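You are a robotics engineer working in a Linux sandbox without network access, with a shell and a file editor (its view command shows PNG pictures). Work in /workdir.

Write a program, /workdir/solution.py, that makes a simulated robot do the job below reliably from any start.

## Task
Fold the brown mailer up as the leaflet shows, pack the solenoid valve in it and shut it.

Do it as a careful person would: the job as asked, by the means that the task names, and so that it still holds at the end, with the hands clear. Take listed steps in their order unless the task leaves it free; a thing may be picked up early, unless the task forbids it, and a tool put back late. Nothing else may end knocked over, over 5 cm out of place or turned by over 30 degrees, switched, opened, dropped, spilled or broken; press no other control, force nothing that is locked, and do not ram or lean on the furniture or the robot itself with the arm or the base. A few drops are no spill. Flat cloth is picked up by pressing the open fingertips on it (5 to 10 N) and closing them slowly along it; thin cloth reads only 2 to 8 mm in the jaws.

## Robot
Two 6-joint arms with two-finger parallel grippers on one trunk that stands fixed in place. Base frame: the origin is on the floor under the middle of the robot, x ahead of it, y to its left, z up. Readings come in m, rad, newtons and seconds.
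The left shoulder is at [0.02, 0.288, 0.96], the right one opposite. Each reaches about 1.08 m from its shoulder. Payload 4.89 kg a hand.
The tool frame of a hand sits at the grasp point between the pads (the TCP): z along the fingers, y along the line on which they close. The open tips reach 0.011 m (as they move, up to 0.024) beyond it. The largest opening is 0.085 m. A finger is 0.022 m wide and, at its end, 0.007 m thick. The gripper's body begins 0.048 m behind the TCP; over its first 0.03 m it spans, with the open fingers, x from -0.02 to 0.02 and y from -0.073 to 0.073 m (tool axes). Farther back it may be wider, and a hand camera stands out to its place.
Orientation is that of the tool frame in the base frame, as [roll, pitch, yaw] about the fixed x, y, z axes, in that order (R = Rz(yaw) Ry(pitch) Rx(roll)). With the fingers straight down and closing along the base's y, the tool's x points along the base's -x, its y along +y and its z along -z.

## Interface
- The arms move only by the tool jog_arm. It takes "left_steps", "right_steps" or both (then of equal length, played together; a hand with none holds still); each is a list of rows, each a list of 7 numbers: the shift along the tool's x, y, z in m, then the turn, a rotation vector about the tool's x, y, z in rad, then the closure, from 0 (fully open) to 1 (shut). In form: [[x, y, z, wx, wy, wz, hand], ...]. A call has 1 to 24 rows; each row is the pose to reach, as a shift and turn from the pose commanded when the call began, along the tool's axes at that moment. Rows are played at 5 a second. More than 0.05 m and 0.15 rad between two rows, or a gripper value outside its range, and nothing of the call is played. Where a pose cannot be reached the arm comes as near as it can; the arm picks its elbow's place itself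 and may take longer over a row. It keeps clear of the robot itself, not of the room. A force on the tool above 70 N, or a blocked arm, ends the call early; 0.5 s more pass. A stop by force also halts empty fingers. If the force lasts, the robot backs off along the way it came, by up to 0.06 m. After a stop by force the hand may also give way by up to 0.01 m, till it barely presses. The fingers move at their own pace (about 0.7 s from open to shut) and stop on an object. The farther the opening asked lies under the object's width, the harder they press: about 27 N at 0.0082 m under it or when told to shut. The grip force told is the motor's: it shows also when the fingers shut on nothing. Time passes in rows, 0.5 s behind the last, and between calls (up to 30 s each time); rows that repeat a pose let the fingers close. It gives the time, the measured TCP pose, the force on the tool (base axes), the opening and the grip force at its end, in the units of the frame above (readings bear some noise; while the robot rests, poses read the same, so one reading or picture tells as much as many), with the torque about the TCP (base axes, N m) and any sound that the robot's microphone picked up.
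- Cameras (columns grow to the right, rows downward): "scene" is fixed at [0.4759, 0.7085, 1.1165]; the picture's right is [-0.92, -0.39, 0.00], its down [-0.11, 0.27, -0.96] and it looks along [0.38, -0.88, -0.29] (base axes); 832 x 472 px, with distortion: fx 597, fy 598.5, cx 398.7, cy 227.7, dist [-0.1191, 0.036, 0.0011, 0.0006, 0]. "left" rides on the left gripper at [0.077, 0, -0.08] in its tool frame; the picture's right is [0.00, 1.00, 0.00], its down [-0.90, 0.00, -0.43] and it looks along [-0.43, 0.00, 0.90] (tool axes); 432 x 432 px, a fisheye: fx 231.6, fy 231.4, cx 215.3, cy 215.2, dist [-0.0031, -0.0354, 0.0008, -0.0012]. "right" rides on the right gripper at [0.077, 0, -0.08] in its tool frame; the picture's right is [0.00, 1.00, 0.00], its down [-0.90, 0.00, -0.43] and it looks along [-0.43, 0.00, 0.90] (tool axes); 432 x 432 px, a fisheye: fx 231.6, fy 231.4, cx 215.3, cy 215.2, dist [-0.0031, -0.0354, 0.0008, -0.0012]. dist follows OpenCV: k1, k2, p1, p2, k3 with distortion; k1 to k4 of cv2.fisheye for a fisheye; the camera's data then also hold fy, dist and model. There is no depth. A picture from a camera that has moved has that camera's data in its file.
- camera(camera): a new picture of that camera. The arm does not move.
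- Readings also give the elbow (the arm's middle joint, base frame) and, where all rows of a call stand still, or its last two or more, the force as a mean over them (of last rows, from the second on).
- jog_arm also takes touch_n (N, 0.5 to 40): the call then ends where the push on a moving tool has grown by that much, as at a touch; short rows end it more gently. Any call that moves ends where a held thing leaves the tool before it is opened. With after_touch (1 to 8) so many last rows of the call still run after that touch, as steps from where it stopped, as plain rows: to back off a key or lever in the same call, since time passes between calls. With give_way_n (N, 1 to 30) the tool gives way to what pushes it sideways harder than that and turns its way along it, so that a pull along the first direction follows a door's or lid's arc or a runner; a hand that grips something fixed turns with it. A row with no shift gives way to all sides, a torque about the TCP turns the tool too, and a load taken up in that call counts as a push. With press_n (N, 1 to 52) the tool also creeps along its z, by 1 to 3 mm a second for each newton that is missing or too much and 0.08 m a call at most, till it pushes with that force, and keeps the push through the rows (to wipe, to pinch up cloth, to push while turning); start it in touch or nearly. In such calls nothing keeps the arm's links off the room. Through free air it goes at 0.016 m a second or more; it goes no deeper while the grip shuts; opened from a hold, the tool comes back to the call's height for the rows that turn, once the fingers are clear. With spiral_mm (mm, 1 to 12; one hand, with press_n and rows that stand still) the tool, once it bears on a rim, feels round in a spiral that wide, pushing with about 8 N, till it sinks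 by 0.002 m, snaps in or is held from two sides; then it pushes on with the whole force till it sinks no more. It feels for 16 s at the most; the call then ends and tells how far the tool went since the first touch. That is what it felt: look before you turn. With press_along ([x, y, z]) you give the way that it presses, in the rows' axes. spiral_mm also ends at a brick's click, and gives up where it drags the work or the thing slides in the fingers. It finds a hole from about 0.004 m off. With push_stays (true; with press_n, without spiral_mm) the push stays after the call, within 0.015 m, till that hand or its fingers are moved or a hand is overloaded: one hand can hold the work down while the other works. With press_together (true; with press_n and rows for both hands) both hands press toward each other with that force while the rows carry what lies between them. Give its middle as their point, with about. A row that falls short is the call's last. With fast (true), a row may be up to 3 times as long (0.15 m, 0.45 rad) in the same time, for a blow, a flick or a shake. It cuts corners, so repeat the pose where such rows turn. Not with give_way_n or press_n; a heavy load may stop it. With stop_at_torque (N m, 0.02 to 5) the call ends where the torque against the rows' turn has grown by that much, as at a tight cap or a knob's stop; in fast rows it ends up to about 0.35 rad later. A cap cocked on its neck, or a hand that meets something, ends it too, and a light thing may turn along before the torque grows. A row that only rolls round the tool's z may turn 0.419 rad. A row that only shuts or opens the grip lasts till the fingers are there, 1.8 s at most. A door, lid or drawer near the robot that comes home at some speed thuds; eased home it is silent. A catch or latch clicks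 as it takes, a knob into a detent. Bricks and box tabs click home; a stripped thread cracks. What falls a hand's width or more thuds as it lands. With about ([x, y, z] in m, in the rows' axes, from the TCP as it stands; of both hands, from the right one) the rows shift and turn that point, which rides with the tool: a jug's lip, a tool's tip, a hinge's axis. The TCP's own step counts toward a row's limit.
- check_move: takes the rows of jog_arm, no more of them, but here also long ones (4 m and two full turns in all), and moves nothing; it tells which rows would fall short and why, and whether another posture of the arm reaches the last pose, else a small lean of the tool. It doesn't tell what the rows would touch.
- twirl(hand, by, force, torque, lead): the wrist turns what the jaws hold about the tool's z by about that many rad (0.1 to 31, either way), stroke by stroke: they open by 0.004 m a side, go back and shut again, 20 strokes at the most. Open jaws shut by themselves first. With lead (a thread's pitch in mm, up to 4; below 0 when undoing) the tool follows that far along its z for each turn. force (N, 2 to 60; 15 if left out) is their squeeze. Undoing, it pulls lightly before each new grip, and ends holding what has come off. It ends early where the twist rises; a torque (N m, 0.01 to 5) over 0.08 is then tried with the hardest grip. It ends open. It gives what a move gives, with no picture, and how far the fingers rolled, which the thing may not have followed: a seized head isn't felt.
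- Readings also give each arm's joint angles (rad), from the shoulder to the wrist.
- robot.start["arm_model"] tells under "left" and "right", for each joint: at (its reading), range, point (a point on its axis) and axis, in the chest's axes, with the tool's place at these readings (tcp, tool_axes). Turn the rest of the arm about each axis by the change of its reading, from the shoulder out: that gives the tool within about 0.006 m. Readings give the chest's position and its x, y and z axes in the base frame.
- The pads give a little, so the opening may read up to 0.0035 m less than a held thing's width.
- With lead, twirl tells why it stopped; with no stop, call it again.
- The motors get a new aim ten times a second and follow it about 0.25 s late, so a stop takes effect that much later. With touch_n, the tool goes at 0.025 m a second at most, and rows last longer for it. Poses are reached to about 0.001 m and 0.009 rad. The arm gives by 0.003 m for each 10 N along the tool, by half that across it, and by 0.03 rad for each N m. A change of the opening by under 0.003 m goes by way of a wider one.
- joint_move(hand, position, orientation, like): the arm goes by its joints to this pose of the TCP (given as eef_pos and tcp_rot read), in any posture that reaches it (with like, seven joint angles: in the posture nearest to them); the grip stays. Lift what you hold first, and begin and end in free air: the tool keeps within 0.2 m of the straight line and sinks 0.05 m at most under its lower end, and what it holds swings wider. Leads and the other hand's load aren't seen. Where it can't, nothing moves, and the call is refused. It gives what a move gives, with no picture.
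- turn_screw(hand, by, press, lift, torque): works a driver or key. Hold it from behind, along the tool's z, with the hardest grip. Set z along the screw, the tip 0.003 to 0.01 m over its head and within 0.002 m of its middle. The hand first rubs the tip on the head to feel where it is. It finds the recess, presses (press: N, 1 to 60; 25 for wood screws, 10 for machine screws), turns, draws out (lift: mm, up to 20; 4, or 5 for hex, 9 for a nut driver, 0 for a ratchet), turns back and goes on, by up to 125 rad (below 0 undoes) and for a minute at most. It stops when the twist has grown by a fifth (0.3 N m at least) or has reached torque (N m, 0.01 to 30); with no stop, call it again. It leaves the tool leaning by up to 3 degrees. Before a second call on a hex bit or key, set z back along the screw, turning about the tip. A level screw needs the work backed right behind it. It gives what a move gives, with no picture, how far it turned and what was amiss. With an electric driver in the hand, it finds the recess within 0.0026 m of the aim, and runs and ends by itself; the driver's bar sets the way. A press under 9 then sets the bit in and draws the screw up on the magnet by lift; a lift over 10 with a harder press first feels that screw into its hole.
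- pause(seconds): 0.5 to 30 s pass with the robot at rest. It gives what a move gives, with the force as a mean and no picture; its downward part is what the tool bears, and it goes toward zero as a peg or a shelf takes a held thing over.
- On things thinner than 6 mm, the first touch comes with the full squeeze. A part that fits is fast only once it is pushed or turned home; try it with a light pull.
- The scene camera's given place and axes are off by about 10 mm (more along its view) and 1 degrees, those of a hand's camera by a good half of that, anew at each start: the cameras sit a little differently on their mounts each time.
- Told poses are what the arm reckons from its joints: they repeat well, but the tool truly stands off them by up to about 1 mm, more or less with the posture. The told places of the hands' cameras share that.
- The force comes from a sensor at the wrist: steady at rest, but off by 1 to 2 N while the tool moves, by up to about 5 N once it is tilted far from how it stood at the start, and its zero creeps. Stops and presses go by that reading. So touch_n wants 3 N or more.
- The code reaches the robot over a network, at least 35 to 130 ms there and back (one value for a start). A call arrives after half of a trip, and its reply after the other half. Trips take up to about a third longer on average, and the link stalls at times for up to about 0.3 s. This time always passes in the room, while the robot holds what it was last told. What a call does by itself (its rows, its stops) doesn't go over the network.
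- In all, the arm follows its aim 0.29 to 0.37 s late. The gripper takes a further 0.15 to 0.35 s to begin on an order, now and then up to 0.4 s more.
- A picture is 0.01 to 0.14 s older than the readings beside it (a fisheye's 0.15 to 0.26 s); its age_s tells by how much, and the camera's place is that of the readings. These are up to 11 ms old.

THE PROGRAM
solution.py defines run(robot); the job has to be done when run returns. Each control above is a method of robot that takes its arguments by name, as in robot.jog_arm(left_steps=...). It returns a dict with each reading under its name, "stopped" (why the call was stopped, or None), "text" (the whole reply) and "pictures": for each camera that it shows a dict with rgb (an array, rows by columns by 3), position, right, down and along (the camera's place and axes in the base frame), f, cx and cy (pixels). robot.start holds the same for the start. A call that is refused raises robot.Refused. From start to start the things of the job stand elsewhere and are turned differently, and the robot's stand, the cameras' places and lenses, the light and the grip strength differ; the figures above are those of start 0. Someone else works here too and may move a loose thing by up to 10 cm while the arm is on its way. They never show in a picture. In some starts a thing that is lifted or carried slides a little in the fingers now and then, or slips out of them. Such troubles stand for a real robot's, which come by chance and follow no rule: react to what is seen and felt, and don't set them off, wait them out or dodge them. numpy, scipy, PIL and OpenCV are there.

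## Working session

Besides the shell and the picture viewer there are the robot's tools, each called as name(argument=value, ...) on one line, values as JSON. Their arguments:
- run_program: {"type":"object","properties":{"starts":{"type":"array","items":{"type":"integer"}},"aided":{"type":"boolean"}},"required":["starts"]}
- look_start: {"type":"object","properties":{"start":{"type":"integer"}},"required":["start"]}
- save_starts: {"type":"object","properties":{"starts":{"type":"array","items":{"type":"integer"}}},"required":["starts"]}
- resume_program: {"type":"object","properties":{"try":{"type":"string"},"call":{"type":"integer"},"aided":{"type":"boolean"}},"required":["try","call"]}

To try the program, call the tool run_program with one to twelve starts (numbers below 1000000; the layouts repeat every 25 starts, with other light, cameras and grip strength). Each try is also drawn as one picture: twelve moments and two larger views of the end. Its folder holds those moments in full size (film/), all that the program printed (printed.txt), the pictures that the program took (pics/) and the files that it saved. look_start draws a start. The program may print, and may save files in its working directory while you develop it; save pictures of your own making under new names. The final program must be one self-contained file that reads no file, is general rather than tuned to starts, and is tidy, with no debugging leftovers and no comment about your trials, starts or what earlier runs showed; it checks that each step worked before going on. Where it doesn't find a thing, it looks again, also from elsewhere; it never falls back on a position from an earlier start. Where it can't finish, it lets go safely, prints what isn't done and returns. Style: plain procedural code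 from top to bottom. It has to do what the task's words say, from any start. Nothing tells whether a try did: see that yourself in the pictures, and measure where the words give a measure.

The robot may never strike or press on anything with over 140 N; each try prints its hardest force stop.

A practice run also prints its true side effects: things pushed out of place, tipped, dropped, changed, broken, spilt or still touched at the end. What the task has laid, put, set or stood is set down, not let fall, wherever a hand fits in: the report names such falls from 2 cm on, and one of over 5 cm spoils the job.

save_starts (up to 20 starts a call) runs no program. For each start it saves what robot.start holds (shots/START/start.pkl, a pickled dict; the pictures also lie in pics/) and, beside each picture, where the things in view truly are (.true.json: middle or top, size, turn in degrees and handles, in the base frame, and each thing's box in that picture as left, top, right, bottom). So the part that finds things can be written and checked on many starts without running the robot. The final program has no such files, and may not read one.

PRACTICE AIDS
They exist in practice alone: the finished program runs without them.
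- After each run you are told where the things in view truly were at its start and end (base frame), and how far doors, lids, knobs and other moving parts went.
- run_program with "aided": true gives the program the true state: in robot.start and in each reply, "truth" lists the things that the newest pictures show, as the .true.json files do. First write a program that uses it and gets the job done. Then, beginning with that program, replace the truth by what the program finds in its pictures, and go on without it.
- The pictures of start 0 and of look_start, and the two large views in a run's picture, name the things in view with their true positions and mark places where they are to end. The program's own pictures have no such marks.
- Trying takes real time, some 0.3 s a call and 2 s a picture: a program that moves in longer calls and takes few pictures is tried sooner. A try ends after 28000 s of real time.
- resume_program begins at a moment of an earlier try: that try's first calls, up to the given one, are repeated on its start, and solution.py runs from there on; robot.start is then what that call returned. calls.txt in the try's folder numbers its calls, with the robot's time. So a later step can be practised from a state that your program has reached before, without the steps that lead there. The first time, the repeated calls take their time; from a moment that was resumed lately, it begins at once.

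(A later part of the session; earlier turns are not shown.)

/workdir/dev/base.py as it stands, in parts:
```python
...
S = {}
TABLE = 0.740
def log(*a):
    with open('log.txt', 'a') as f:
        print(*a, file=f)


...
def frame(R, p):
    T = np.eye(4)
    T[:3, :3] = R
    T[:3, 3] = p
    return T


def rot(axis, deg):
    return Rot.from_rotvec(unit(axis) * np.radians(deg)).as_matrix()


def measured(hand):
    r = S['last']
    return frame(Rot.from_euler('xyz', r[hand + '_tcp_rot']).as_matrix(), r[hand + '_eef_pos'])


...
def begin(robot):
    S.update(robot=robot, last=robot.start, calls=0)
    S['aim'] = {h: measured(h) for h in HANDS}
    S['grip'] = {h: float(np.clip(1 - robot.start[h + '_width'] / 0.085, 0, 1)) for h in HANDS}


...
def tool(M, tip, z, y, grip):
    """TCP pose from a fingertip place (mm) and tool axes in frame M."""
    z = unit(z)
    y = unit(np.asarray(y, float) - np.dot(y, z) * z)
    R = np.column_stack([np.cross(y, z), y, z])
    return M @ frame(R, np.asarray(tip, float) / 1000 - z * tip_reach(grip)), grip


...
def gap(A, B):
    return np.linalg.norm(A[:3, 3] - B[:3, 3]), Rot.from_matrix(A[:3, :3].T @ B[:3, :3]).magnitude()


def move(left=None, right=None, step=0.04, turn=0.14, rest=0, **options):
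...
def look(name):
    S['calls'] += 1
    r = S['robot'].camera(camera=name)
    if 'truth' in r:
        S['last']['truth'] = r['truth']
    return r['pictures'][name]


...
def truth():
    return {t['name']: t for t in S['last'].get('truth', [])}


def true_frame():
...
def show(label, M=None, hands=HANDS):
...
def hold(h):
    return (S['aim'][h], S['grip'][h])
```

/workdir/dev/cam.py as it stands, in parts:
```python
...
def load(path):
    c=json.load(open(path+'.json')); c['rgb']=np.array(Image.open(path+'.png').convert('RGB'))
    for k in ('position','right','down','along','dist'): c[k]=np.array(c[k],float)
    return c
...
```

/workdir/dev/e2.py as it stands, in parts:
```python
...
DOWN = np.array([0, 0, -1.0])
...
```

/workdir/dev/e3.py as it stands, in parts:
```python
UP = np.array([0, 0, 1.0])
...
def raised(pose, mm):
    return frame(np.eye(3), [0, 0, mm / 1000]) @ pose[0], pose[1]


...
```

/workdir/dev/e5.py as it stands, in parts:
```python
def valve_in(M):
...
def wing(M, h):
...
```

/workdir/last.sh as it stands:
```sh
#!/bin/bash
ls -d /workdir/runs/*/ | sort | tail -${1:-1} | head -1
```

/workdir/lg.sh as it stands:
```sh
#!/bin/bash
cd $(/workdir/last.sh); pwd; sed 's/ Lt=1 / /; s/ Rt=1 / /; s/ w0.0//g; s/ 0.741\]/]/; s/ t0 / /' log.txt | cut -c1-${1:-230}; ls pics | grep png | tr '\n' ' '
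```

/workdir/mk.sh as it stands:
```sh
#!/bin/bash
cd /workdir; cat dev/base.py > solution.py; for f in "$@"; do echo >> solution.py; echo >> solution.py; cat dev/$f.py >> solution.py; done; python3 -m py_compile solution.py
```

```bash
cd /workdir; cat solution.py
```

```text
import time, pickle, json, os
import numpy as np
import cv2
from scipy.spatial.transform import Rotation as Rot

HANDS = ('left', 'right')
S = {}
TABLE = 0.740


def log(*a):
    with open('log.txt', 'a') as f:
        print(*a, file=f)


def unit(v):
    v = np.asarray(v, float)
    return v / np.linalg.norm(v)


def frame(R, p):
    T = np.eye(4)
    T[:3, :3] = R
    T[:3, 3] = p
    return T


def rot(axis, deg):
    return Rot.from_rotvec(unit(axis) * np.radians(deg)).as_matrix()


def measured(hand):
    r = S['last']
    return frame(Rot.from_euler('xyz', r[hand + '_tcp_rot']).as_matrix(), r[hand + '_eef_pos'])


def force(hand):
    r = S['last']
    return np.array(r.get(hand + '_mean force', r[hand + '_ft_force']))


def begin(robot):
    S.update(robot=robot, last=robot.start, calls=0)
    S['aim'] = {h: measured(h) for h in HANDS}
    S['grip'] = {h: float(np.clip(1 - robot.start[h + '_width'] / 0.085, 0, 1)) for h in HANDS}


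def tip_reach(grip):
    side = 0.0427 * (1 - grip) - 0.0057
    return 0.011 + np.sqrt(0.0575 ** 2 - side ** 2) - 0.044


def tool(M, tip, z, y, grip):
    """TCP pose from a fingertip place (mm) and tool axes in frame M."""
    z = unit(z)
    y = unit(np.asarray(y, float) - np.dot(y, z) * z)
    R = np.column_stack([np.cross(y, z), y, z])
    return M @ frame(R, np.asarray(tip, float) / 1000 - z * tip_reach(grip)), grip


def lean(side, tilt, roll=0):
    """Tool axes z and y of a hand that leans towards the azimuth `side`; at roll 0 its camera is on the low side."""
    R = rot([0, 0, 1], side) @ rot([0, 1, 0], tilt) @ np.diag([1.0, -1, -1]) @ rot([0, 0, 1], roll)
    return R[:, 2], R[:, 1]


def touch(M, point, normal, z, y):
    """Pose in which the shut fingertips just touch the plane through `point` (mm in M)."""
    n, z = unit(normal), unit(z)
    y = unit(np.asarray(y, float) - np.dot(y, z) * z)
    stand = 11 * abs(np.cross(y, z) @ n) + max(7.5 * abs(y @ n), 13.5 * abs(y @ n) - 10 * abs(z @ n))
    return tool(M, np.asarray(point, float) + n * stand, z, y, 1)


def between(A, B, t):
    w = Rot.from_matrix(A[:3, :3].T @ B[:3, :3]).as_rotvec()
    return frame(A[:3, :3] @ Rot.from_rotvec(w * t).as_matrix(), A[:3, 3] + t * (B[:3, 3] - A[:3, 3]))


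def gap(A, B):
    return np.linalg.norm(A[:3, 3] - B[:3, 3]), Rot.from_matrix(A[:3, :3].T @ B[:3, :3]).magnitude()


def move(left=None, right=None, step=0.04, turn=0.14, rest=0, **options):
    ways = {h: (w if isinstance(w, list) else [w]) for h, w in zip(HANDS, (left, right)) if w is not None}
    n = max(len(w) for w in ways.values())
    rows = {h: [] for h in ways}
    at = {h: (S['aim'][h], S['grip'][h]) for h in ways}
    for i in range(n):
        to = {h: w[min(i, len(w) - 1)] for h, w in ways.items()}
        k = 1
        for h in ways:
            d, a = gap(at[h][0], to[h][0])
            k = max(k, int(np.ceil(d / step - 1e-6)), int(np.ceil(a / turn - 1e-6)))
        for h in ways:
            for j in range(1, k + 1):
                rows[h].append((between(at[h][0], to[h][0], j / k), at[h][1] + (to[h][1] - at[h][1]) * j / k))
        at = to
    for h in ways:
        rows[h] += [rows[h][-1]] * rest
    total = len(next(iter(rows.values())))
    for i in range(0, total, 24):
        args = {}
        for h in ways:
            inv = np.linalg.inv(S['aim'][h])
            args[h + '_steps'] = [[*map(float, (inv @ T)[:3, 3]), *map(float, Rot.from_matrix((inv @ T)[:3, :3]).as_rotvec()), float(np.clip(g, 0, 1))]
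                                  for T, g in rows[h][i:i + 24]]
        r = S['last'] = S['robot'].jog_arm(**args, **options)
        S['calls'] += 1
        odd = r['stopped'] or 'out of reach' in r['text'] or 'short' in r['text']
        for h in ways:
            S['aim'][h], S['grip'][h] = rows[h][i:i + 24][-1]
            if odd or 'press_n' in options:
                S['aim'][h] = measured(h)
        extra = [l for l in r['text'].split('\n') if not l.startswith(('clock', 'chest', 'left_', 'right_', 'left joints', 'right joints'))]
        if extra or odd:
            log('   !', S['calls'], [e[:150] for e in extra])
        if odd:
            return False
    return True


def look(name):
    S['calls'] += 1
    r = S['robot'].camera(camera=name)
    if 'truth' in r:
        S['last']['truth'] = r['truth']
    return r['pictures'][name]


def wait(seconds):
    S['calls'] += 1
    S['last'] = S['robot'].pause(seconds=seconds)


SHORT = {'front wall': 'F', 'back wall': 'B', 'lid': 'lid', 'tuck flap': 'tuck', 'left front ear': 'LFe', 'right front ear': 'RFe', 'left back ear': 'LBe', 'right back ear': 'RBe',
         'left outer wall': 'Lo', 'left wall top': 'Lt', 'left inner wall': 'Li', 'right outer wall': 'Ro', 'right wall top': 'Rt', 'right inner wall': 'Ri', 'left lid wing': 'Lw', 'right lid wing': 'Rw'}


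def truth():
    return {t['name']: t for t in S['last'].get('truth', [])}


def true_frame():
    t = truth()
    m = t['brown mailer']
    yaw = np.radians(m['yaw'])
    c = np.array(m['centre'])
    num = 0j
    for name, p in {'left outer wall': -93.2, 'right outer wall': 93.2, 'front wall': -54j, 'back wall': 54j}.items():
        if 'brown mailer ' + name in t:
            d = np.array(t['brown mailer ' + name]['pivot']) - c
            num += complex(d[0], d[1]) * np.conj(p)
    if num != 0:
        yaw += 0.5 * np.angle(num * np.exp(-1j * yaw))
    return frame(rot([0, 0, 1], np.degrees(yaw)), [c[0], c[1], TABLE])


def show(label, M=None, hands=HANDS):
    t = truth()
    s = f"[{S['calls']} {S['last'].get('clock', 0):.0f}s] {label}:"
    if 'brown mailer' in t:
        m = t['brown mailer']
        s += f" box {m['centre']} y{m['yaw']:.0f} t{m['tilt']}"
    s += ' ' + ' '.join(f"{k}={t['brown mailer ' + n]['now']:.0f}" for n, k in SHORT.items() if 'brown mailer ' + n in t and abs(t['brown mailer ' + n]['now']) > 2.5)
    if M is not None:
        for h in hands:
            T = np.linalg.inv(M) @ measured(h)
            w = S['last'][h + '_width']
            tip = (T[:3, 3] + T[:3, 2] * tip_reach(1 - w / 0.0854)) * 1000
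            s += f" | {h[0]} tip {np.round(tip, 1).tolist()} F {np.round(M[:3, :3].T @ force(h), 1).tolist()} w{w * 1000:.1f}"
    log(s)


def hold(h):
    return (S['aim'][h], S['grip'][h])


EDGE = 0.620
DOWN = np.array([0, 0, -1.0])


def goal_frame():
    return frame(rot([0, 0, 1], -90), [EDGE + 0.030, 0, TABLE])


def press(h, n, **k):
    move(**{h: hold(h)}, rest=6, press_n=n, push_stays=True, press_along=list(S['aim'][h][:3, :3].T @ DOWN), **k)


def let_go(h, mm=25):
    move(**{h: (S['aim'][h] @ frame(np.eye(3), [0, 0, 0]), S['grip'][h]) and (frame(np.eye(3), [0, 0, mm / 1000]) @ S['aim'][h], S['grip'][h])}, rest=1)
    S['aim'][h] = measured(h)


def slide():
    for k in range(3):
        look('scene')
        M, G = true_frame(), goal_frame()
        show('slide')
        d, a = gap(M, G)
        if d < 0.003 and a < 0.02:
            return
        def at(F, z):
            return dict(left=tool(F, [-120, 25, z], DOWN, [-1, 0, 0], 1), right=tool(F, [120, 25, z], DOWN, [-1, 0, 0], 1))
        move(**at(M, 15))
        move(**at(M, 3), rest=3, press_n=6)
        show('pressed', M)
        X = G @ np.linalg.inv(M)
        move(left=(X @ S['aim']['left'], 1), right=(X @ S['aim']['right'], 1), step=0.02, press_n=6)
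        show('moved', G)
        move(**at(G, 15), rest=1)
        S['aim'] = {h: measured(h) for h in HANDS}


def lid_at(M, a):
    b = np.radians(a)
    u, n = np.array([0, np.cos(b), np.sin(b)]), np.array([0, -np.sin(b), np.cos(b)])
    keys = [0, 40, 75, 90, 100, 110, 120, 140]
    x, r, d, side, tilt = (np.interp(a, keys, v) for v in ([-66, -55, -55, -55, -55, -60, -66, -66], [174, 174, 170, 165, 125, 80, 46, 44], [26, 24, 16, 10, 10, 11, 12, 11],
                                                           [172, 175, 172, 150, 150, 150, 155, 165], [60, 60, 60, 58, 55, 48, 42, 35]))
    p = np.array([x, 54, 1.5]) + u * r - n * d
    p[2] = max(p[2], 13)
    return tool(M, p, *lean(side, tilt, 180), 1)


def back_wall(M):
    H = lean(-90, 60)
    U = [0, 0, 1]
    move(left=[tool(M, [-150, 100, 80], DOWN, [-1, 0, 0], 1), tool(M, [-110, 228, 40], *lean(172, 60, 180), 1), tool(M, [-110, 228, 16], *lean(172, 60, 180), 1)],
         right=[tool(M, [100, -20, 60], DOWN, [-1, 0, 0], 1), touch(M, [0, -80, 30], U, *H), touch(M, [0, -80, 5], U, *H)])
    show('above', M)
    move(right=touch(M, [0, -80, -13], U, *H), step=0.005)
    show('seesaw', M)
    look('scene')
    move(left=lid_at(M, 0))
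    show('under', M)
    move(right=[touch(M, [0, -80, 25], U, *H), touch(M, [0, 10, 25], U, *H), touch(M, [0, 10, 5], U, *H)], step=0.02)
    show('over', M)
    press('right', 25)
    show('held', M)
    for a0, a1 in ((20, 40), (50, 80), (85, 100), (105, 120), (126, 145)):
        move(left=[lid_at(M, a) for a in range(a0, a1, 5 if a0 > 80 else 10)] + [lid_at(M, a1)])
    wait(4)
    show('waited', M)
    move(left=[tool(M, [-70, 50, 56], *lean(165, 45, 180), 1), tool(M, [-90, 85, 52], *lean(165, 55, 180), 1), tool(M, [-170, 100, 70], *lean(180, 55, 180), 1)], step=0.02)
    show('back', M)
    look('scene')




UP = np.array([0, 0, 1.0])
SIGN = {'left': -1, 'right': 1}
OTHER = {'left': 'right', 'right': 'left'}


def sided(h, side, tilt, roll=0):
    """lean() written for the right hand, mirrored for the left."""
    return lean(side, tilt, roll) if h == 'right' else lean(180 - side, tilt, -roll)


def holder_at(M, h, z, y=10):
    return touch(M, [SIGN[h] * 35, y, z], UP, *sided(h, -20, 30, 70))


def front_at(M, a):
    b = np.radians(a)
    u, n = np.array([0, -np.cos(b), np.sin(b)]), np.array([0, np.sin(b), np.cos(b)])
    r, d = np.interp(a, [0, 40, 100, 140], [36, 38, 42, 42]), np.interp(a, [0, 40, 100, 140], [23, 13, 9, 2])
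    return tool(M, np.array([-40, -54, 1.5]) + u * r - n * d, *lean(-90, 50), 1)


def front_wall(M):
    let_go('right')
    move(left=[tool(M, [-190, 20, 90], *lean(180, 30, -90), 1), tool(M, [-120, -130, 50], *lean(-90, 50), 1), tool(M, [-40, -135, -25], *lean(-90, 50), 1)],
         right=[touch(M, [10, -10, 40], UP, *lean(-90, 55)), holder_at(M, 'right', 45, 0), holder_at(M, 'right', 6, 18)])
    press('right', 30)
    look('scene')
    M = true_frame()
    show('held', M)
    move(left=front_at(M, -3))
    for a0, a1 in ((10, 40), (50, 90), (100, 141)):
        move(left=[front_at(M, a) for a in range(a0, a1, 10)] + [front_at(M, a1)])
    wait(4)
    show('front', M)
    move(left=[front_at(M, a) for a in range(130, 59, -10)] + [tool(M, [-100, -110, 50], *lean(-90, 50), 1)])
    show('front done', M)


def ear_at(M, h, back, wall, e, clear=0):
    s, t = SIGN[h], 1 if back else -1
    a, b = np.radians([wall, e])
    u, n, x = np.array([0, t * np.cos(a), np.sin(a)]), np.array([0, -t * np.sin(a), np.cos(a)]), np.array([s, 0, 0])
    out = x * np.sin(b) - n * np.cos(b)
    p = np.array([s * 90, t * 54, 1.5]) + u * 18 + (x * np.cos(b) + n * np.sin(b)) * 33 + out * (1.5 + clear)
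    if back:
        side, tilt = np.interp(e, [0, 60, 110, 155], [15, 0, -40, -70]), np.interp(e, [0, 60, 110, 155], [45, 42, 30, 22])
    else:
        side, tilt = np.interp(e, [0, 60, 110, 155], [-50, -20, 0, 20]), np.interp(e, [0, 60, 110, 155], [25, 22, 18, 10])
    return touch(M, p, out, *sided(h, side, tilt, 90 + side))


def raised(pose, mm):
    return frame(np.eye(3), [0, 0, mm / 1000]) @ pose[0], pose[1]


def drawn(pose, mm):
    return pose[0] @ frame(np.eye(3), [0, 0, -mm / 1000]), pose[1]


def ears(M, h):
    for back in (1, 0):
        at = lambda e, c=0: ear_at(M, h, back, 78, e, c)
        move(**{h: [tool(M, [SIGN[h] * 200, 0, 90], *sided(h, 0, 30, 90), 1)] * back + [drawn(at(0, 12), 70), at(0, 12)]})
        for e0, e1 in ((0, 45), (60, 90), (105, 162)):
            move(**{h: [at(e) for e in range(e0, e1, 15)] + [at(e1)]})
        wait(4)
        move(**{h: [at(e) for e in range(140, 79, -15)] + [drawn(at(80), 70)]})
        show('ear done', M, [h])




def side_lift_at(M, h, a):
    s, b = SIGN[h], np.radians(a)
    u, n = np.array([s * np.cos(b), 0, np.sin(b)]), np.array([-s * np.sin(b), 0, np.cos(b)])
    d = np.interp(a, [0, 45, 90], [23, 22, 16])
    y = np.interp(a, [0, 20, 60], [-44, -44, -35])
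    return tool(M, np.array([s * 93.2, y, 1.5]) + u * 45 - n * d, *sided(h, np.interp(a, [0, 90], [-90, -70]), 55), 1)


def side_up(M, h):
    s = SIGN[h]
    move(**{h: [tool(M, [s * 138, -90, 40], *lean(-90, 55), 1), tool(M, [s * 138, -80, -28], *lean(-90, 55), 1), tool(M, [s * 138, -44, -28], *lean(-90, 55), 1)]})
    for a0, a1 in ((0, 40), (50, 90)):
        move(**{h: [side_lift_at(M, h, a) for a in range(a0, a1, 10)] + [side_lift_at(M, h, a1)]})
    wait(4)
    move(**{h: [side_lift_at(M, h, a) for a in (80, 70, 60, 50, 40)] + [drawn(side_lift_at(M, h, 40), 60)]})
    show('side up', M, [h])


def jaws(M, h, xi, z, tilt, w):
    """Inner fingertip's pad edge at distance xi from the middle and height z."""
    s = SIGN[h]
    Z, Y = (rot([1, 0, 0], 8) @ v for v in sided(h, 0, tilt, 90))
    out = np.array([s * np.cos(np.radians(tilt)), 0, -np.sin(np.radians(tilt))])
    return tool(M, np.array([s * xi, 0, z]) + out * w / 2, Z, Y, 1 - w / 85.4)


ROLL = [(190, 62, 60, 48), (163, 70, 60, 48), (148, 84, 55, 48), (128, 94, 50, 48), (107, 96, 45, 48), (90, 94, 40, 48), (74, 88, 35, 48), (60, 78, 30, 48), (50, 64, 25, 48), (48, 50, 15, 48), (49, 36, 5, 48), (50, 22, 0, 46)]


def roll(M, h):
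    move(**{h: [tool(M, [SIGN[h] * 220, -40, 90], *sided(h, -20, 55, 70), 1), jaws(M, h, *ROLL[0])]})
    move(**{h: [jaws(M, h, *k) for k in ROLL[1:]]}, step=0.01)
    show('rolled', M, [h])
    move(**{h: [jaws(M, h, 96 - w, 21, 0, w) for w in (38, 30, 22, 15)] + [jaws(M, h, 90, 21, 0, 0)]}, rest=3)
    show('squeezed', M, [h])
    move(**{h: [jaws(M, h, 75, 21, 0, 30)] * 3 + [jaws(M, h, 75, 70, 0, 30), roof_at(M, h, 70)]}, rest=3)
    show('let go', M, [h])
    move(**{h: roof_at(M, h, 59)})
    press(h, 20)
    show('roof', M, [h])


def roof_at(M, h, z):
    return touch(M, [SIGN[h] * 83, 0, z], UP, *(rot([1, 0, 0], 8) @ v for v in sided(h, 0, 10, 90)))


def swap(M, h):
    """h takes the hold over"""
    o = OTHER[h]
    let_go(o, 60)
    move(**{o: [tool(M, [SIGN[o] * 120, -20, 110], *sided(o, -20, 30, 70), 1), tool(M, [SIGN[o] * 190, -40, 110], *sided(o, -20, 30, 70), 1)],
            h: [raised(hold(h), 30), holder_at(M, h, 100, 0), holder_at(M, h, 6, 5)]})
    press(h, 25)
    look('scene')
    show('swapped', M)
    return true_frame()


def on_ears(M, h):
    s = SIGN[h]
    at = lambda z, w: tool(M, [s * 90, 0, z], *sided(h, 0, 0, 0), 1 - w / 85.4)
    let_go(h, 70)
    move(**{h: [at(100, 42), at(62, 42)]}, rest=1)
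    show('over ears', M, [h])
    for z, w in ((54, 42), (50, 32), (46, 22), (43, 12)):
        move(**{h: at(z, w)}, rest=1)
        show('ears %d' % z, M, [h])
    press(h, 20)
    show('ears pressed', M, [h])
    look('scene')




def valve_in(M):
    look('scene')
    v = truth()['solenoid valve']
    V = frame(rot(UP, v['yaw']), [v['centre'][0], v['centre'][1], TABLE])
    flip = 1 if V[1, 0] < 0 else -1
    g = 1 - 60 / 85.4
    at = lambda F, z, grip: (tool(F, [0, 11, z], DOWN, [-flip, 0, 0], 1 - 30 / 85.4)[0], grip)
    move(right=[raised(hold('right'), 100), at(V, 150, g), at(V, 40, g), at(V, 5, g)], rest=1)
    move(right=at(V, 5, 1), rest=4)
    show('grasp', M, ['right'])
    B = M @ frame(rot(UP, 0 if flip > 0 else 180), [0, 0.0, 0.003])
    move(right=at(V, 110, 1), rest=2)
    show('lifted', M, ['right'])
    move(right=[at(B, 110, 1), at(B, 15, 1)])
    move(right=at(B, 2, 1), touch_n=4)
    show('down', M, ['right'])
    S['aim']['right'] = measured('right')
    move(right=[(S['aim']['right'], g)] * 4 + [at(B, 110, g)])


def lid_pinch(M, h, z, w):
    return tool(M, [SIGN[h] * 35, 56, z], *sided(h, 0, 25, 0), 1 - w / 85.4)


def wing_at(M, h, e, clear=0):
    s, b = SIGN[h], np.radians(e)
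    n, x = np.array([0, -1, 0]), np.array([s, 0, 0])
    out = x * np.sin(b) - n * np.cos(b)
    p = np.array([s * 82, 56, 116]) + (x * np.cos(b) + n * np.sin(b)) * 33 + out * (1.5 + clear)
    side, tilt = np.interp(e, [0, 60, 110, 155], [20, 0, -40, -65]), np.interp(e, [0, 60, 110, 155], [45, 45, 45, 45])
    return touch(M, p, out, *sided(h, side, tilt, 90 + side))


def wing(M, h):
    o = OTHER[h]
    at = lambda e, c=0: wing_at(M, h, e, c)
    move(**{o: [tool(M, [SIGN[o] * 170, -20, 230], *sided(o, 0, 25, 60), 0.5), lid_pinch(M, o, 235, 40), lid_pinch(M, o, 148, 40)],
            h: [tool(M, [SIGN[h] * 180, -20, 200], *sided(h, 0, 30, 90), 1), drawn(at(0, 12), 70), at(0, 12)]})
    move(**{o: lid_pinch(M, o, 148, 0)}, rest=3)
    show('pinched', M)
    for e0, e1 in ((0, 45), (60, 90), (105, 165)):
        move(**{h: [at(e) for e in range(e0, e1, 15)] + [at(e1)]})
        show('wing %d' % e1, M, [h])
    wait(4)
    move(**{h: [at(e) for e in range(150, 79, -15)] + [drawn(at(80), 70)]})
    show('wing done', M, [h])
    move(**{o: [lid_pinch(M, o, 148, 40)] * 3 + [lid_pinch(M, o, 235, 40)]})
    look('scene')
    show('free', M, [])


def run(robot):
    begin(robot)
    M = true_frame()
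    move(left=[tool(M, [-100, -30, 120], DOWN, [-1, 0, 0], 1), roof_at(M, 'left', 70), roof_at(M, 'left', 59)])
    press('left', 25)
    roll(M, 'right')
    let_go('left', 60)
    let_go('right', 60)
    move(left=tool(M, [-200, -20, 150], DOWN, [-1, 0, 0], 1))
    look('scene')
    M = true_frame()
    show('box', M)
    valve_in(M)
    look('scene')
    M = true_frame()
    wing(M, 'left')
    wing(true_frame(), 'right')
```

resume_program(try="022_start7", call=120, aided=true)

```text
start 7: the program ran to its end; ended at 313 s after 39 calls; force stops 0; side effects: mailer on the floor; picture: runs/023_start7/film.png
truly, at the start (base frame, m): brown mailer middle [0.755, -0.081, 0.741], turned -88.0 degrees; solenoid valve middle [0.885, -0.391, 0.753], turned -27.0 degrees; brown mailer inside top [0.759, -0.081, 0.743], turned -88.0 degrees; brown mailer left front ear middle [0.67, 0.029, 0.741], turned to -0.0 degrees (shut 90.0, open 0.0); brown mailer left wall top middle [0.748, 0.071, 0.741], turned to 0.0 degrees (shut 90.0, open 0.0); brown mailer left inner wall middle [0.747, 0.101, 0.741], turned to 0.0 degrees (shut 90.0, open 0.0); brown mailer left outer wall middle [0.75, 0.04, 0.741], turned to -0.0 degrees (shut 90.0, open 0.0); brown mailer front wall middle [0.674, -0.084, 0.741], turned to 0.0 degrees (shut 90.0, open 0.0); brown mailer right front ear middle [0.68, -0.198, 0.741], turned to -0.0 degrees (shut 90.0, open 0.0); brown mailer right inner wall middle [0.763, -0.263, 0.741], turned to 0.0 degrees (shut 90.0, open 0.0); brown mailer right wall top middle [0.761, -0.232, 0.741], turned to 0.0 degrees (shut 90.0, open 0.0); brown mailer left back ear middle [0.83, 0.036, 0.741], turned to 0.0 degrees (shut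 90.0, open 0.0); brown mailer right outer wall middle [0.76, -0.202, 0.741], turned to -0.0 degrees (shut 90.0, open 0.0); brown mailer back wall middle [0.836, -0.077, 0.741], turned to -0.0 degrees (shut 90.0, open 0.0); brown mailer left lid wing middle [0.913, 0.028, 0.741], turned to 0.0 degrees (shut 90.0, open 0.0)
truly, at the end (base frame, m): brown mailer middle [0.579, 0.035, 0.074], turned -90.0 degrees; solenoid valve middle [0.866, -0.336, 0.753], turned -36.0 degrees; brown mailer inside top [0.576, 0.035, 0.077], turned -90.0 degrees
truly, parts that move: brown mailer left front ear turns from 90 (shut) to 0 (open) degrees: -0 at the start, -0 to -0 on the way, -0 at the end; brown mailer left wall top turns from 90 (shut) to 0 (open) degrees: 0 at the start, 0 to 95.2 on the way, 94.9 at the end; brown mailer left inner wall turns from 90 (shut) to 0 (open) degrees: 0 at the start, 0 to 100.5 on the way, 85.2 at the end; brown mailer left outer wall turns from 90 (shut) to 0 (open) degrees: -0 at the start, -0 to 89.8 on the way, 89.6 at the end; brown mailer front wall turns from 90 (shut) to 0 (open) degrees: 0 at the start, 0 to 90 on the way, 89.9 at the end; brown mailer right front ear turns from 90 (shut) to 0 (open) degrees: -0 at the start, -0 to 90 on the way, 89.5 at the end; brown mailer right inner wall turns from 90 (shut) to 0 (open) degrees: 0 at the start, 0 to 109.6 on the way, 86.8 at the end; brown mailer right wall top turns from 90 (shut) to 0 (open) degrees: 0 at the start, 0 to 99.4 on the way, 92.4 at the end
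```

```bash
cd /workdir; ./lg.sh 330; cat runs/023_start7/calls.txt | tail -45 | cut -c1-150
```

```text
/workdir/runs/023_start7
[5 243s] rolled: box [0.655, 0.002,] y-91 F=90 B=88 RFe=90 RBe=90 Lo=90 Lt=95 Li=85 Ro=90 Rt=99 Ri=31 | r tip [73.9, 0.8, 25.4] F [-0.0, 0.9, 1.1] w60.3
[6 245s] squeezed: box [0.655, 0.0, 0.742] y-91 F=90 B=88 RFe=90 RBe=90 Lo=89 Lt=95 Li=85 Ro=90 Rt=70 Ri=110 | r tip [88.0, 0.9, 20.6] F [-9.6, 0.6, -0.8] w9.3
[7 249s] let go: box [0.655, 0.0, 0.744] y-91 t2 F=90 B=88 RFe=90 RBe=90 Lo=90 Lt=95 Li=85 Ro=90 Rt=77 Ri=102 | r tip [83.1, 0.3, 72.9] F [0.6, 0.5, -0.5]
   ! 8 ['heard: click, click']
[9 252s] roof: box [0.655, 0.001,] y-91 F=90 B=88 RFe=90 RBe=90 Lo=90 Lt=95 Li=85 Ro=90 Rt=92 Ri=88 | r tip [83.0, 0.5, 58.6] F [2.0, -1.0, 15.9]
[13 256s] box: box [0.655, 0.001, 0.742] y-91 F=90 B=88 RFe=90 RBe=89 Lo=90 Lt=95 Ro=90 Rt=92 Ri=87 | l tip [-196.6, -19.9, 149.5] F [0.2, 0.6, 0.4] | r tip [85.9, 1.8, 109.2] F [0.7, 0.7, -0.4]
   ! 16 ['stopped in row 1 (right hand): the held thing left the tool; the commanded pose is now the measured one']
[16 263s] grasp: box [0.655, 0.001, 0.742] y-91 F=90 B=88 RFe=90 Lo=90 Lt=95 Li=85 Ro=90 Rt=92 Ri=87 | r tip [378.2, 246.3, 11.8] F [-0.9, 0.3, 15.0] w23.2
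   ! 17 ['stopped in row 2 (right hand): the held thing left the tool; the commanded pose is now the measured one']
[17 264s] lifted: box [0.655, 0.001, 0.742] y-91 F=90 B=88 RFe=90 Lo=90 Lt=95 Li=85 Ro=90 Rt=92 Ri=87 | r tip [379.2, 245.9, 20.2] F [0.7, 0.2, 0.4]
   ! 19 ["stopped in row 1 (right hand): the force on the tool changed by as much as was asked; the commanded pose now lies on the row's line, as far along as t"]
[19 268s] down: box [0.612, 0.097, 0.739] y-96 t9 B=91 lid=11 RFe=90 RBe=90 Lo=90 Lt=95 Li=85 Ro=90 Rt=92 Ri=87 | r tip [-1.2, 10.7, 16.2] F [-0.2, -0.0, 1.2]
   ! 20 ['heard: thud, thud']
[23 278s] pinched: box [0.579, 0.035, 0.074] y-90 t117  | l tip [-115.6, 81.5, 116.9] F [0.5, 0.7, -0.9] | r tip [34.1, 55.3, 147.6] F [0.2, 0.7, -0.5]
[24 280s] wing 45: box [0.579, 0.035, 0.074] y-90 t117  | l tip [-114.5, 42.3, 116.2] F [0.7, 1.4, -0.8]
[25 281s] wing 90: box [0.579, 0.035, 0.074] y-90 t117  | l tip [-90.3, 23.7, 117.0] F [0.4, 1.9, -0.4]
[26 283s] wing 165: box [0.579, 0.035, 0.074] y-90 t117  | l tip [-52.8, 38.7, 116.6] F [0.4, 1.6, 1.1]
[28 290s] wing done: box [0.579, 0.035, 0.074] y-90 t117  | l tip [-144.6, 11.8, 165.6] F [0.7, 1.5, -1.0]
[30 292s] free: box [0.579, 0.035, 0.074] y-90 t117 
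[32 299s] pinched: box [0.579, 0.035, 0.074] y-90 t117  | l tip [-35.1, 56.5, 148.2] F [0.5, 1.0, 0.1] | r tip [114.6, 80.1, 117.0] F [0.1, 0.6, -0.5]
[33 300s] wing 45: box [0.579, 0.035, 0.074] y-90 t117  | r tip [113.4, 41.1, 116.7] F [0.6, 1.1, -0.8]
[34 302s] wing 90: box [0.579, 0.035, 0.074] y-90 t117  | r tip [89.6, 22.3, 117.2] F [2.6, 0.8, -1.0]
[35 304s] wing 165: box [0.579, 0.035, 0.074] y-90 t117  | r tip [51.9, 36.3, 116.9] F [4.2, 0.2, -1.0]
[37 311s] wing done: box [0.579, 0.035, 0.074] y-90 t117  | r tip [143.9, 10.7, 166.4] F [1.5, 1.1, -1.5]
[39 313s] free: box [0.579, 0.035, 0.074] y-90 t117 
153_scene.png 168_scene.png 169_scene.png 177_scene.png 187_scene.png 197_scene.png 115 214.8 s jog_arm
116 216.8 s jog_arm
117 222.4 s pause
118 225.5 s jog_arm
119 225.5 s camera
120 225.6 s camera
121 229.3 s jog_arm
122 231.4 s jog_arm
123 235.4 s jog_arm
124 240.9 s jog_arm
125 242.6 s jog_arm
126 244.9 s jog_arm
127 248.8 s jog_arm
128 249.7 s jog_arm
129 251.8 s jog_arm
130 253.1 s jog_arm
131 254.3 s jog_arm
132 255.8 s jog_arm
133 255.9 s camera
134 256.0 s camera
135 261.1 s jog_arm
136 262.6 s jog_arm
137 263.6 s jog_arm
138 267.4 s jog_arm
139 268.5 s jog_arm
140 271.6 s jog_arm
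141 271.6 s camera
142 276.6 s jog_arm
143 278.1 s jog_arm
144 279.6 s jog_arm
145 281.3 s jog_arm
146 283.2 s jog_arm
147 287.7 s pause
148 290.0 s jog_arm
149 291.9 s jog_arm
150 292.0 s camera
151 297.3 s jog_arm
152 298.8 s jog_arm
153 300.3 s jog_arm
154 302.0 s jog_arm
155 303.8 s jog_arm
156 308.4 s pause
157 310.7 s jog_arm
158 312.6 s jog_arm
159 312.6 s camera
```

View /workdir/runs/023_start7/film.png

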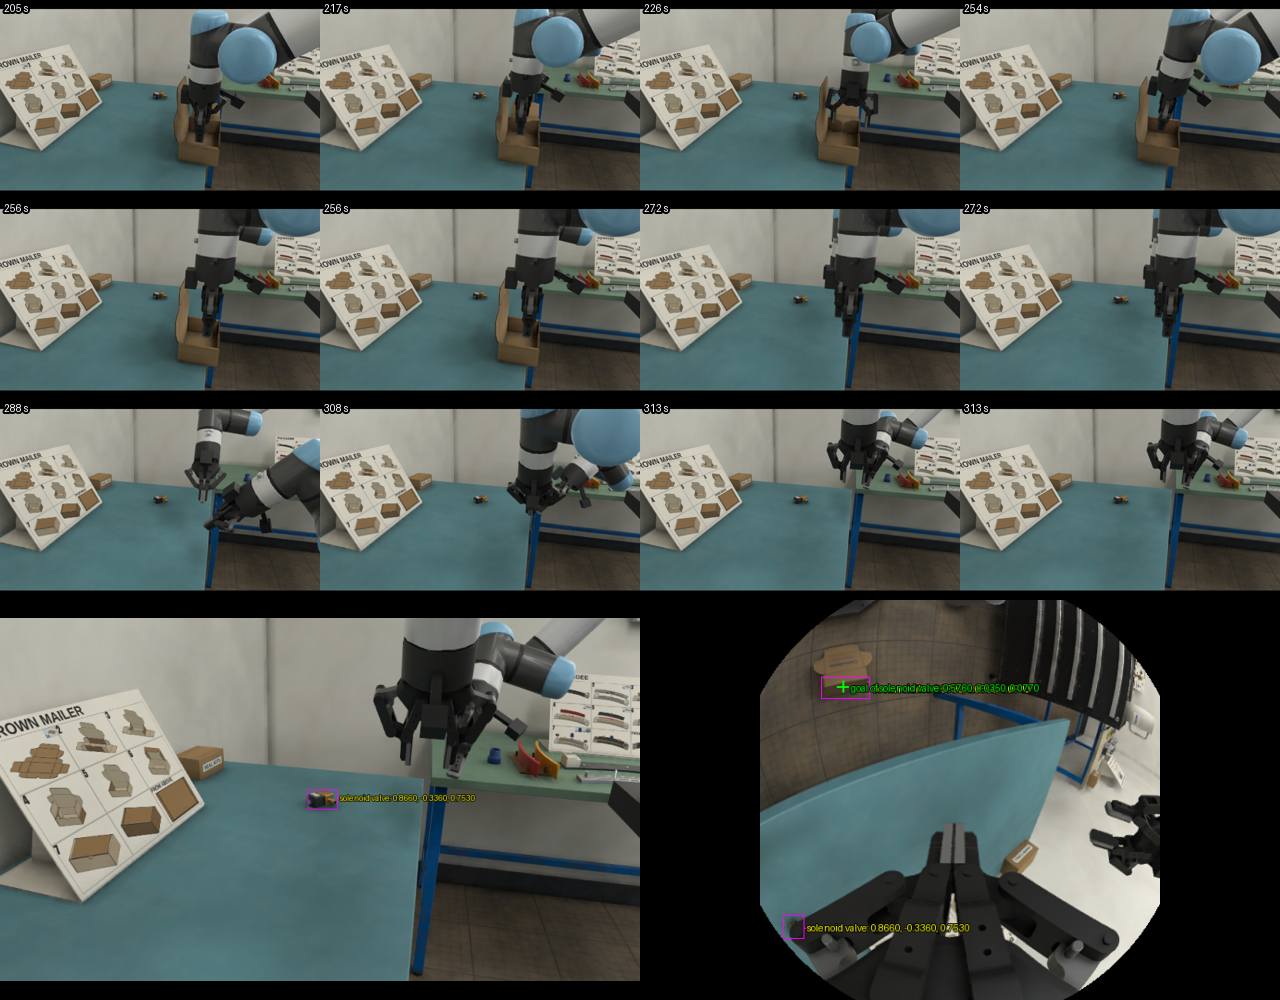

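```bash
cd /workdir; ls runs/023_start7/pics | tail -20; python3 -c "
from PIL import Image
ims=[Image.open('runs/023_start7/pics/%d_scene.png'%k).crop((330,170,560,300)).resize((690,390)) for k in (169,177)]
W=Image.new('RGB',(1380,390))
for i,m in enumerate(ims): W.paste(m,(690*i,0))
W.save('tmp/a.png')"; cat runs/023_start7/printed.txt | head
```

```text
153_scene.json
153_scene.png
168_scene.json
168_scene.png
169_scene.json
169_scene.png
177_scene.json
177_scene.png
187_scene.json
187_scene.png
197_scene.json
197_scene.png
```

View /workdir/tmp/a.png

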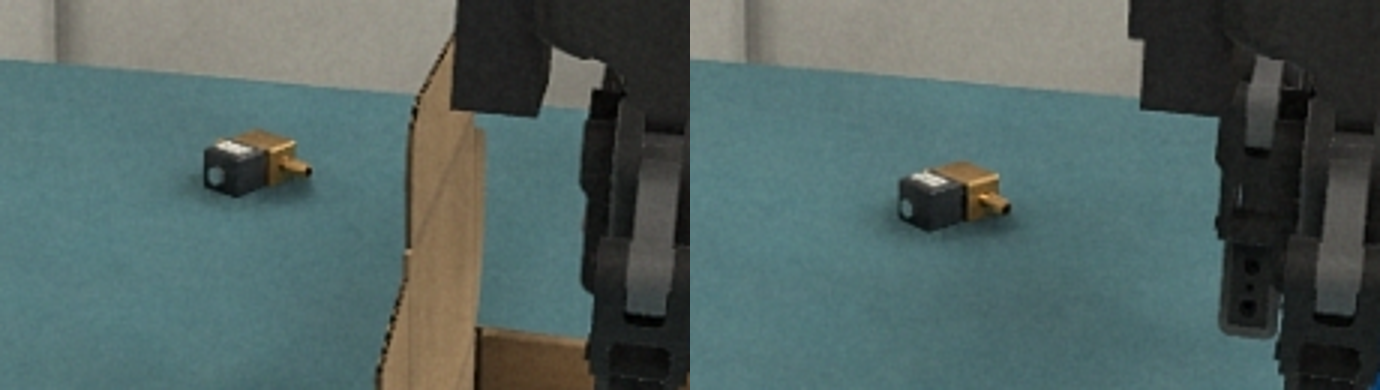

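```bash
cd /workdir; python3 -c "
import json
for t in json.load(open('shots/7/pics/000_scene.true.json')) if isinstance(json.load(open('shots/7/pics/000_scene.true.json')),list) else json.load(open('shots/7/pics/000_scene.true.json')).get('things'):
    if 'valve' in t['name'] or 'inside' in t['name']: print(t)
"
cat > dev/x.py <<'E'


def run(robot):
    begin(robot)
    M = true_frame()
    v = truth()['solenoid valve']
    log(v)
    V = frame(rot(UP, v['yaw']), [v['centre'][0], v['centre'][1], TABLE])
    flip = 1 if V[1, 0] < 0 else -1
    g = 1 - 60 / 85.4
    at = lambda F, z, grip: (tool(F, [0, 11, z], DOWN, [-flip, 0, 0], 1 - 30 / 85.4)[0], grip)
    move(right=[raised(hold('right'), 100), at(V, 150, g)], rest=2)
    look('right'); log(truth().get('solenoid valve'))
    move(right=at(V, 40, g), rest=2)
    look('right'); log(truth().get('solenoid valve'))
    show('40', V, ['right'])
    move(right=at(V, 5, g), rest=2)
    look('right'); log(truth().get('solenoid valve'))
    show('5', V, ['right'])
    move(right=at(V, 5, 1), rest=4)
    look('right'); log(truth().get('solenoid valve'))
    show('grasp', V, ['right'])
    log(S['last']['text'])
E
./mk.sh e2 e3 e4 e5 x
```

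```text
{'name': 'solenoid valve', 'centre': [0.885, -0.391, 0.753], 'size': [0.074, 0.059, 0.027], 'yaw': -27.0, 'tilt': 0, 'foot_top_z': [0.74, 0.767], 'box': [398, 213, 434, 236]}
{'name': 'brown mailer inside', 'top': [0.759, -0.081, 0.743], 'size': [0.142, 0.081], 'yaw': -88.0}
```

resume_program(try="023_start7", call=134, aided=true)

```text
start 7: the program ran to its end; ended at 266 s after 8 calls; force stops 0; side effects: none; picture: runs/024_start7/film.png
truly, at the start (base frame, m): brown mailer middle [0.755, -0.081, 0.741], turned -88.0 degrees; solenoid valve middle [0.885, -0.391, 0.753], turned -27.0 degrees; brown mailer inside top [0.759, -0.081, 0.743], turned -88.0 degrees; brown mailer left front ear middle [0.67, 0.029, 0.741], turned to -0.0 degrees (shut 90.0, open 0.0); brown mailer left wall top middle [0.748, 0.071, 0.741], turned to 0.0 degrees (shut 90.0, open 0.0); brown mailer left inner wall middle [0.747, 0.101, 0.741], turned to 0.0 degrees (shut 90.0, open 0.0); brown mailer left outer wall middle [0.75, 0.04, 0.741], turned to -0.0 degrees (shut 90.0, open 0.0); brown mailer front wall middle [0.674, -0.084, 0.741], turned to 0.0 degrees (shut 90.0, open 0.0); brown mailer right front ear middle [0.68, -0.198, 0.741], turned to -0.0 degrees (shut 90.0, open 0.0); brown mailer right inner wall middle [0.763, -0.263, 0.741], turned to 0.0 degrees (shut 90.0, open 0.0); brown mailer right wall top middle [0.761, -0.232, 0.741], turned to 0.0 degrees (shut 90.0, open 0.0); brown mailer left back ear middle [0.83, 0.036, 0.741], turned to 0.0 degrees (shut 90.0, open 0.0); brown mailer right outer wall middle [0.76, -0.202, 0.741], turned to -0.0 degrees (shut 90.0, open 0.0); brown mailer back wall middle [0.836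, -0.077, 0.741], turned to -0.0 degrees (shut 90.0, open 0.0); brown mailer left lid wing middle [0.913, 0.028, 0.741], turned to 0.0 degrees (shut 90.0, open 0.0)
truly, at the end (base frame, m): brown mailer middle [0.655, 0.001, 0.742], turned -91.0 degrees; solenoid valve middle [0.875, -0.309, 0.753], turned -36.0 degrees; brown mailer inside top [0.659, 0.001, 0.743], turned -91.0 degrees; brown mailer left lid wing middle [0.716, 0.102, 0.85], turned to -1.4 degrees (shut 90.0, open 0.0); brown mailer left wall top middle [0.657, 0.091, 0.796], turned to 94.9 degrees (shut 90.0, open 0.0); brown mailer left outer wall middle [0.657, 0.094, 0.769], turned to 89.5 degrees (shut 90.0, open 0.0); brown mailer left front ear middle [0.626, 0.091, 0.768], turned to 89.5 degrees (shut 90.0, open 0.0); brown mailer left inner wall middle [0.656, 0.087, 0.769], turned to 85.2 degrees (shut 90.0, open 0.0); brown mailer left back ear middle [0.688, 0.09, 0.768], turned to 89.5 degrees (shut 90.0, open 0.0); brown mailer tuck flap middle [0.718, 0.0, 0.925], turned to 0.8 degrees (shut 90.0, open 0.0); brown mailer lid middle [0.714, 0.0, 0.849], turned to -1.3 degrees (shut 90.0, open 0.0); brown mailer front wall middle [0.601, 0.002, 0.769], turned to 89.9 degrees (shut 90.0, open 0.0); brown mailer back wall middle [0.71, 0.0, 0.769], turned to 88.1 degrees (shut 90.0, open 0.0); brown mailer right wall top middle [0.653, -0.09, 0.796], turned to 92.4 degrees (shut 90.0, open 0.0); brown mailer right lid wing middle [0.713, -0.102, 0.85], turned to -1.4 degrees (shut 90.0, open 0.0); brown mailer right inner wall middle [0.653, -0.086, 0.769], turned to 86.8 degrees (shut 90.0, open 0.0)
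truly, parts that move: brown mailer left front ear turns from 90 (shut) to 0 (open) degrees: -0 at the start, -0 to 89.5 on the way, 89.5 at the end; brown mailer left wall top turns from 90 (shut) to 0 (open) degrees: 0 at the start, 0 to 95.2 on the way, 94.9 at the end; brown mailer left inner wall turns from 90 (shut) to 0 (open) degrees: 0 at the start, 0 to 95.2 on the way, 85.2 at the end; brown mailer left outer wall turns from 90 (shut) to 0 (open) degrees: -0 at the start, -0 to 89.5 on the way, 89.5 at the end; brown mailer front wall turns from 90 (shut) to 0 (open) degrees: 0 at the start, 0 to 90 on the way, 89.9 at the end; brown mailer right front ear turns from 90 (shut) to 0 (open) degrees: -0 at the start, -0 to 90 on the way, 89.5 at the end; brown mailer right inner wall turns from 90 (shut) to 0 (open) degrees: 0 at the start, 0 to 109.6 on the way, 86.8 at the end; brown mailer right wall top turns from 90 (shut) to 0 (open) degrees: 0 at the start, 0 to 99.4 on the way, 92.4 at the end
```

```bash
cd /workdir; ./lg.sh 330
```

```text
/workdir/runs/024_start7
{'name': 'solenoid valve', 'centre': [0.885, -0.391, 0.753], 'size': [0.074, 0.059, 0.027], 'yaw': -27.0, 'tilt': 0, 'foot_top_z': [0.74, 0.767]}
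{'name': 'solenoid valve', 'centre': [0.885, -0.391, 0.753], 'size': [0.074, 0.059, 0.027], 'yaw': -27.0, 'tilt': 0, 'foot_top_z': [0.74, 0.767]}
{'name': 'solenoid valve', 'centre': [0.875, -0.309, 0.753], 'size': [0.074, 0.059, 0.027], 'yaw': -36.0, 'tilt': 0, 'foot_top_z': [0.74, 0.767]}
[4 262s] 40: box [0.655, 0.001, 0.742] y-91 F=90 B=88 LFe=90 LBe=90 Lo=90 Lt=95 Li=85 Rt=92 Ri=87 | r tip [-0.4, 11.5, 45.7] F [0.6, 0.0, -0.2] w60.3
{'name': 'solenoid valve', 'centre': [0.875, -0.309, 0.753], 'size': [0.074, 0.059, 0.027], 'yaw': -36.0, 'tilt': 0, 'foot_top_z': [0.74, 0.767]}
[6 264s] 5: box [0.655, 0.001, 0.742] y-91 F=90 B=88 LFe=90 LBe=90 Lo=90 Lt=95 Li=85 Rt=92 Ri=87 | r tip [-0.5, 11.2, 10.4] F [-0.0, 0.2, -0.1] w60.3
{'name': 'solenoid valve', 'centre': [0.875, -0.309, 0.753], 'size': [0.074, 0.059, 0.027], 'yaw': -36.0, 'tilt': 0, 'foot_top_z': [0.74, 0.767]}
[8 266s] grasp: box [0.655, 0.001, 0.742] y-91 F=90 B=88 LFe=90 LBe=90 Lo=90 Lt=95 Li=85 Rt=92 Ri=87 | r tip [-0.6, 11.3, 5.3] F [-0.3, 0.0, 0.1]
clock: 266.2
left_eef_pos: [0.6386, 0.1983, 0.9139]
left_tcp_rot: [-3.14, 0.004, 3.129]
left_ft_force: [-0.2, 0.6, 0.0]
left_mean force: [-0.22, 0.22, 0.29]
left_torque: [-0.08, -0.01, 0.04]
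left_width: 0.0
left_grasp_force: 21.6
left_joint angles: [0.148, 0.398, 0.0, 1.696, 2.098, 1.569, 0.136]
left_elbow: [0.222, 0.389, 1.3522]
right_eef_pos: [0.8897, -0.3807, 0.7695]
right_tcp_rot: [3.136, -0.001, -2.038]
right_ft_force: [-0.4, 0.2, 0.2]
right_mean force: [-0.24, 0.13, 0.14]
right_torque: [-0.02, -0.04, 0.0]
right_width: 0.0
right_grasp_force: 24.5
right_joint angles: [-0.115, 1.035, 0.0, 0.97, 2.0, 1.571, -1.216]
right_elbow: [0.4239, -0.4551, 1.1771]
right joints allow a turn about the tool's z of: [4.189, -1.745]
chest position: [-0.0, 0.0, 0.9598]
chest axes: [[1.0, 0.0, 0.0], [0.0, 1.0, 0.0], [0.0, 0.0, 1.0]]
171_scene.png 173_right.png 175_right.png 177_right.png 179_right.png 
```

```bash
cd /workdir; python3 -c "
from PIL import Image
ims=[Image.open('runs/024_start7/pics/%d_right.png'%k) for k in (173,175,177)]
W=Image.new('RGB',(432*3,432))
for i,m in enumerate(ims): W.paste(m,(432*i,0))
W.save('tmp/a.png')"
```

```text
(no output)
```

View /workdir/tmp/a.png

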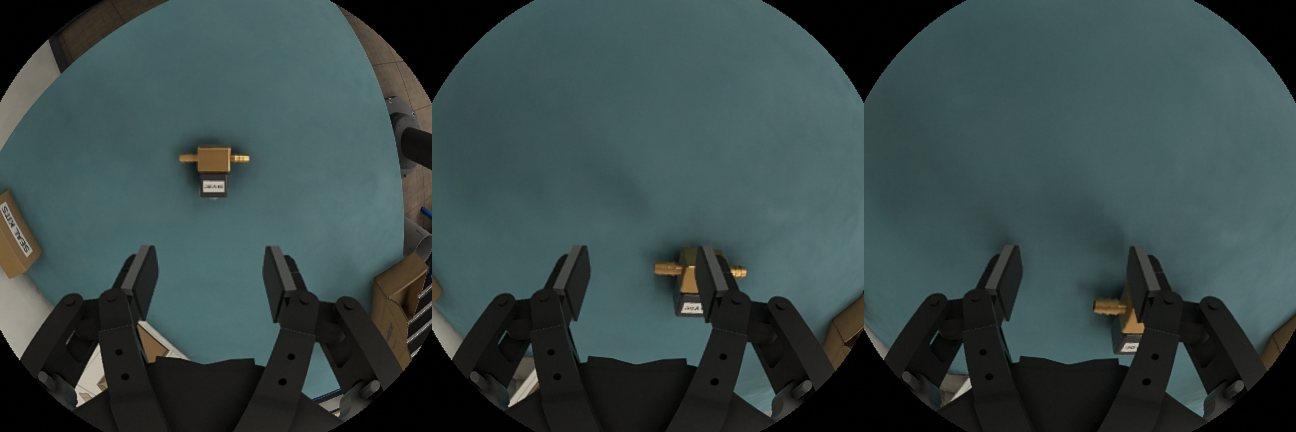

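```bash
cd /workdir; python3 - <<'E'
s=open('dev/e5.py').read()
a=s.index('def valve_in'); b=s.index('def lid_pinch')
s=s[:a]+'''def valve_in(M):
    g = 1 - 60 / 85.4
    def find():
        v = truth()['solenoid valve']
        return frame(rot(UP, v['yaw']), [v['centre'][0], v['centre'][1], TABLE])
    V = find()
    flip = 1 if V[1, 0] < 0 else -1
    at = lambda F, z, grip: (tool(F, [0, 11, z], DOWN, [-flip, 0, 0], 1 - 30 / 85.4)[0], grip)
    move(right=[raised(hold('right'), 100), at(V, 150, g)])
    for k in range(3):
        move(right=at(V, 40, g), rest=2)
        look('right')
        V, old = find(), V
        if gap(V, old)[0] < 0.003:
            break
    move(right=at(V, 5, g), rest=1)
    move(right=at(V, 5, 1), rest=4)
    show('grasp', M, ['right'])
    B = M @ frame(rot(UP, 0 if flip > 0 else 180), [0, 0.0, 0.003])
    assert move(right=at(V, 130, 1), rest=2)
    show('lifted', M, ['right'])
    move(right=[at(M @ frame(np.eye(3), [0.2, -0.02, 0]) @ np.linalg.inv(M) @ B, 130, 1), at(B, 130, 1), at(B, 15, 1)])
    move(right=at(B, 2, 1), touch_n=4)
    show('down', M, ['right'])
    S['aim']['right'] = measured('right')
    move(right=[(S['aim']['right'], g)] * 4 + [at(B, 110, g)])


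'''+s[b:]
open('dev/e5.py','w').write(s)
E
cat > dev/x.py <<'E'


def run(robot):
    begin(robot)
    M = true_frame()
    valve_in(M)
    look('scene')
    M = true_frame()
    show('valve in', M)
    wing(M, 'left')
    wing(true_frame(), 'right')
E
./mk.sh e2 e3 e4 e5 x
```

```text
(no output)
```

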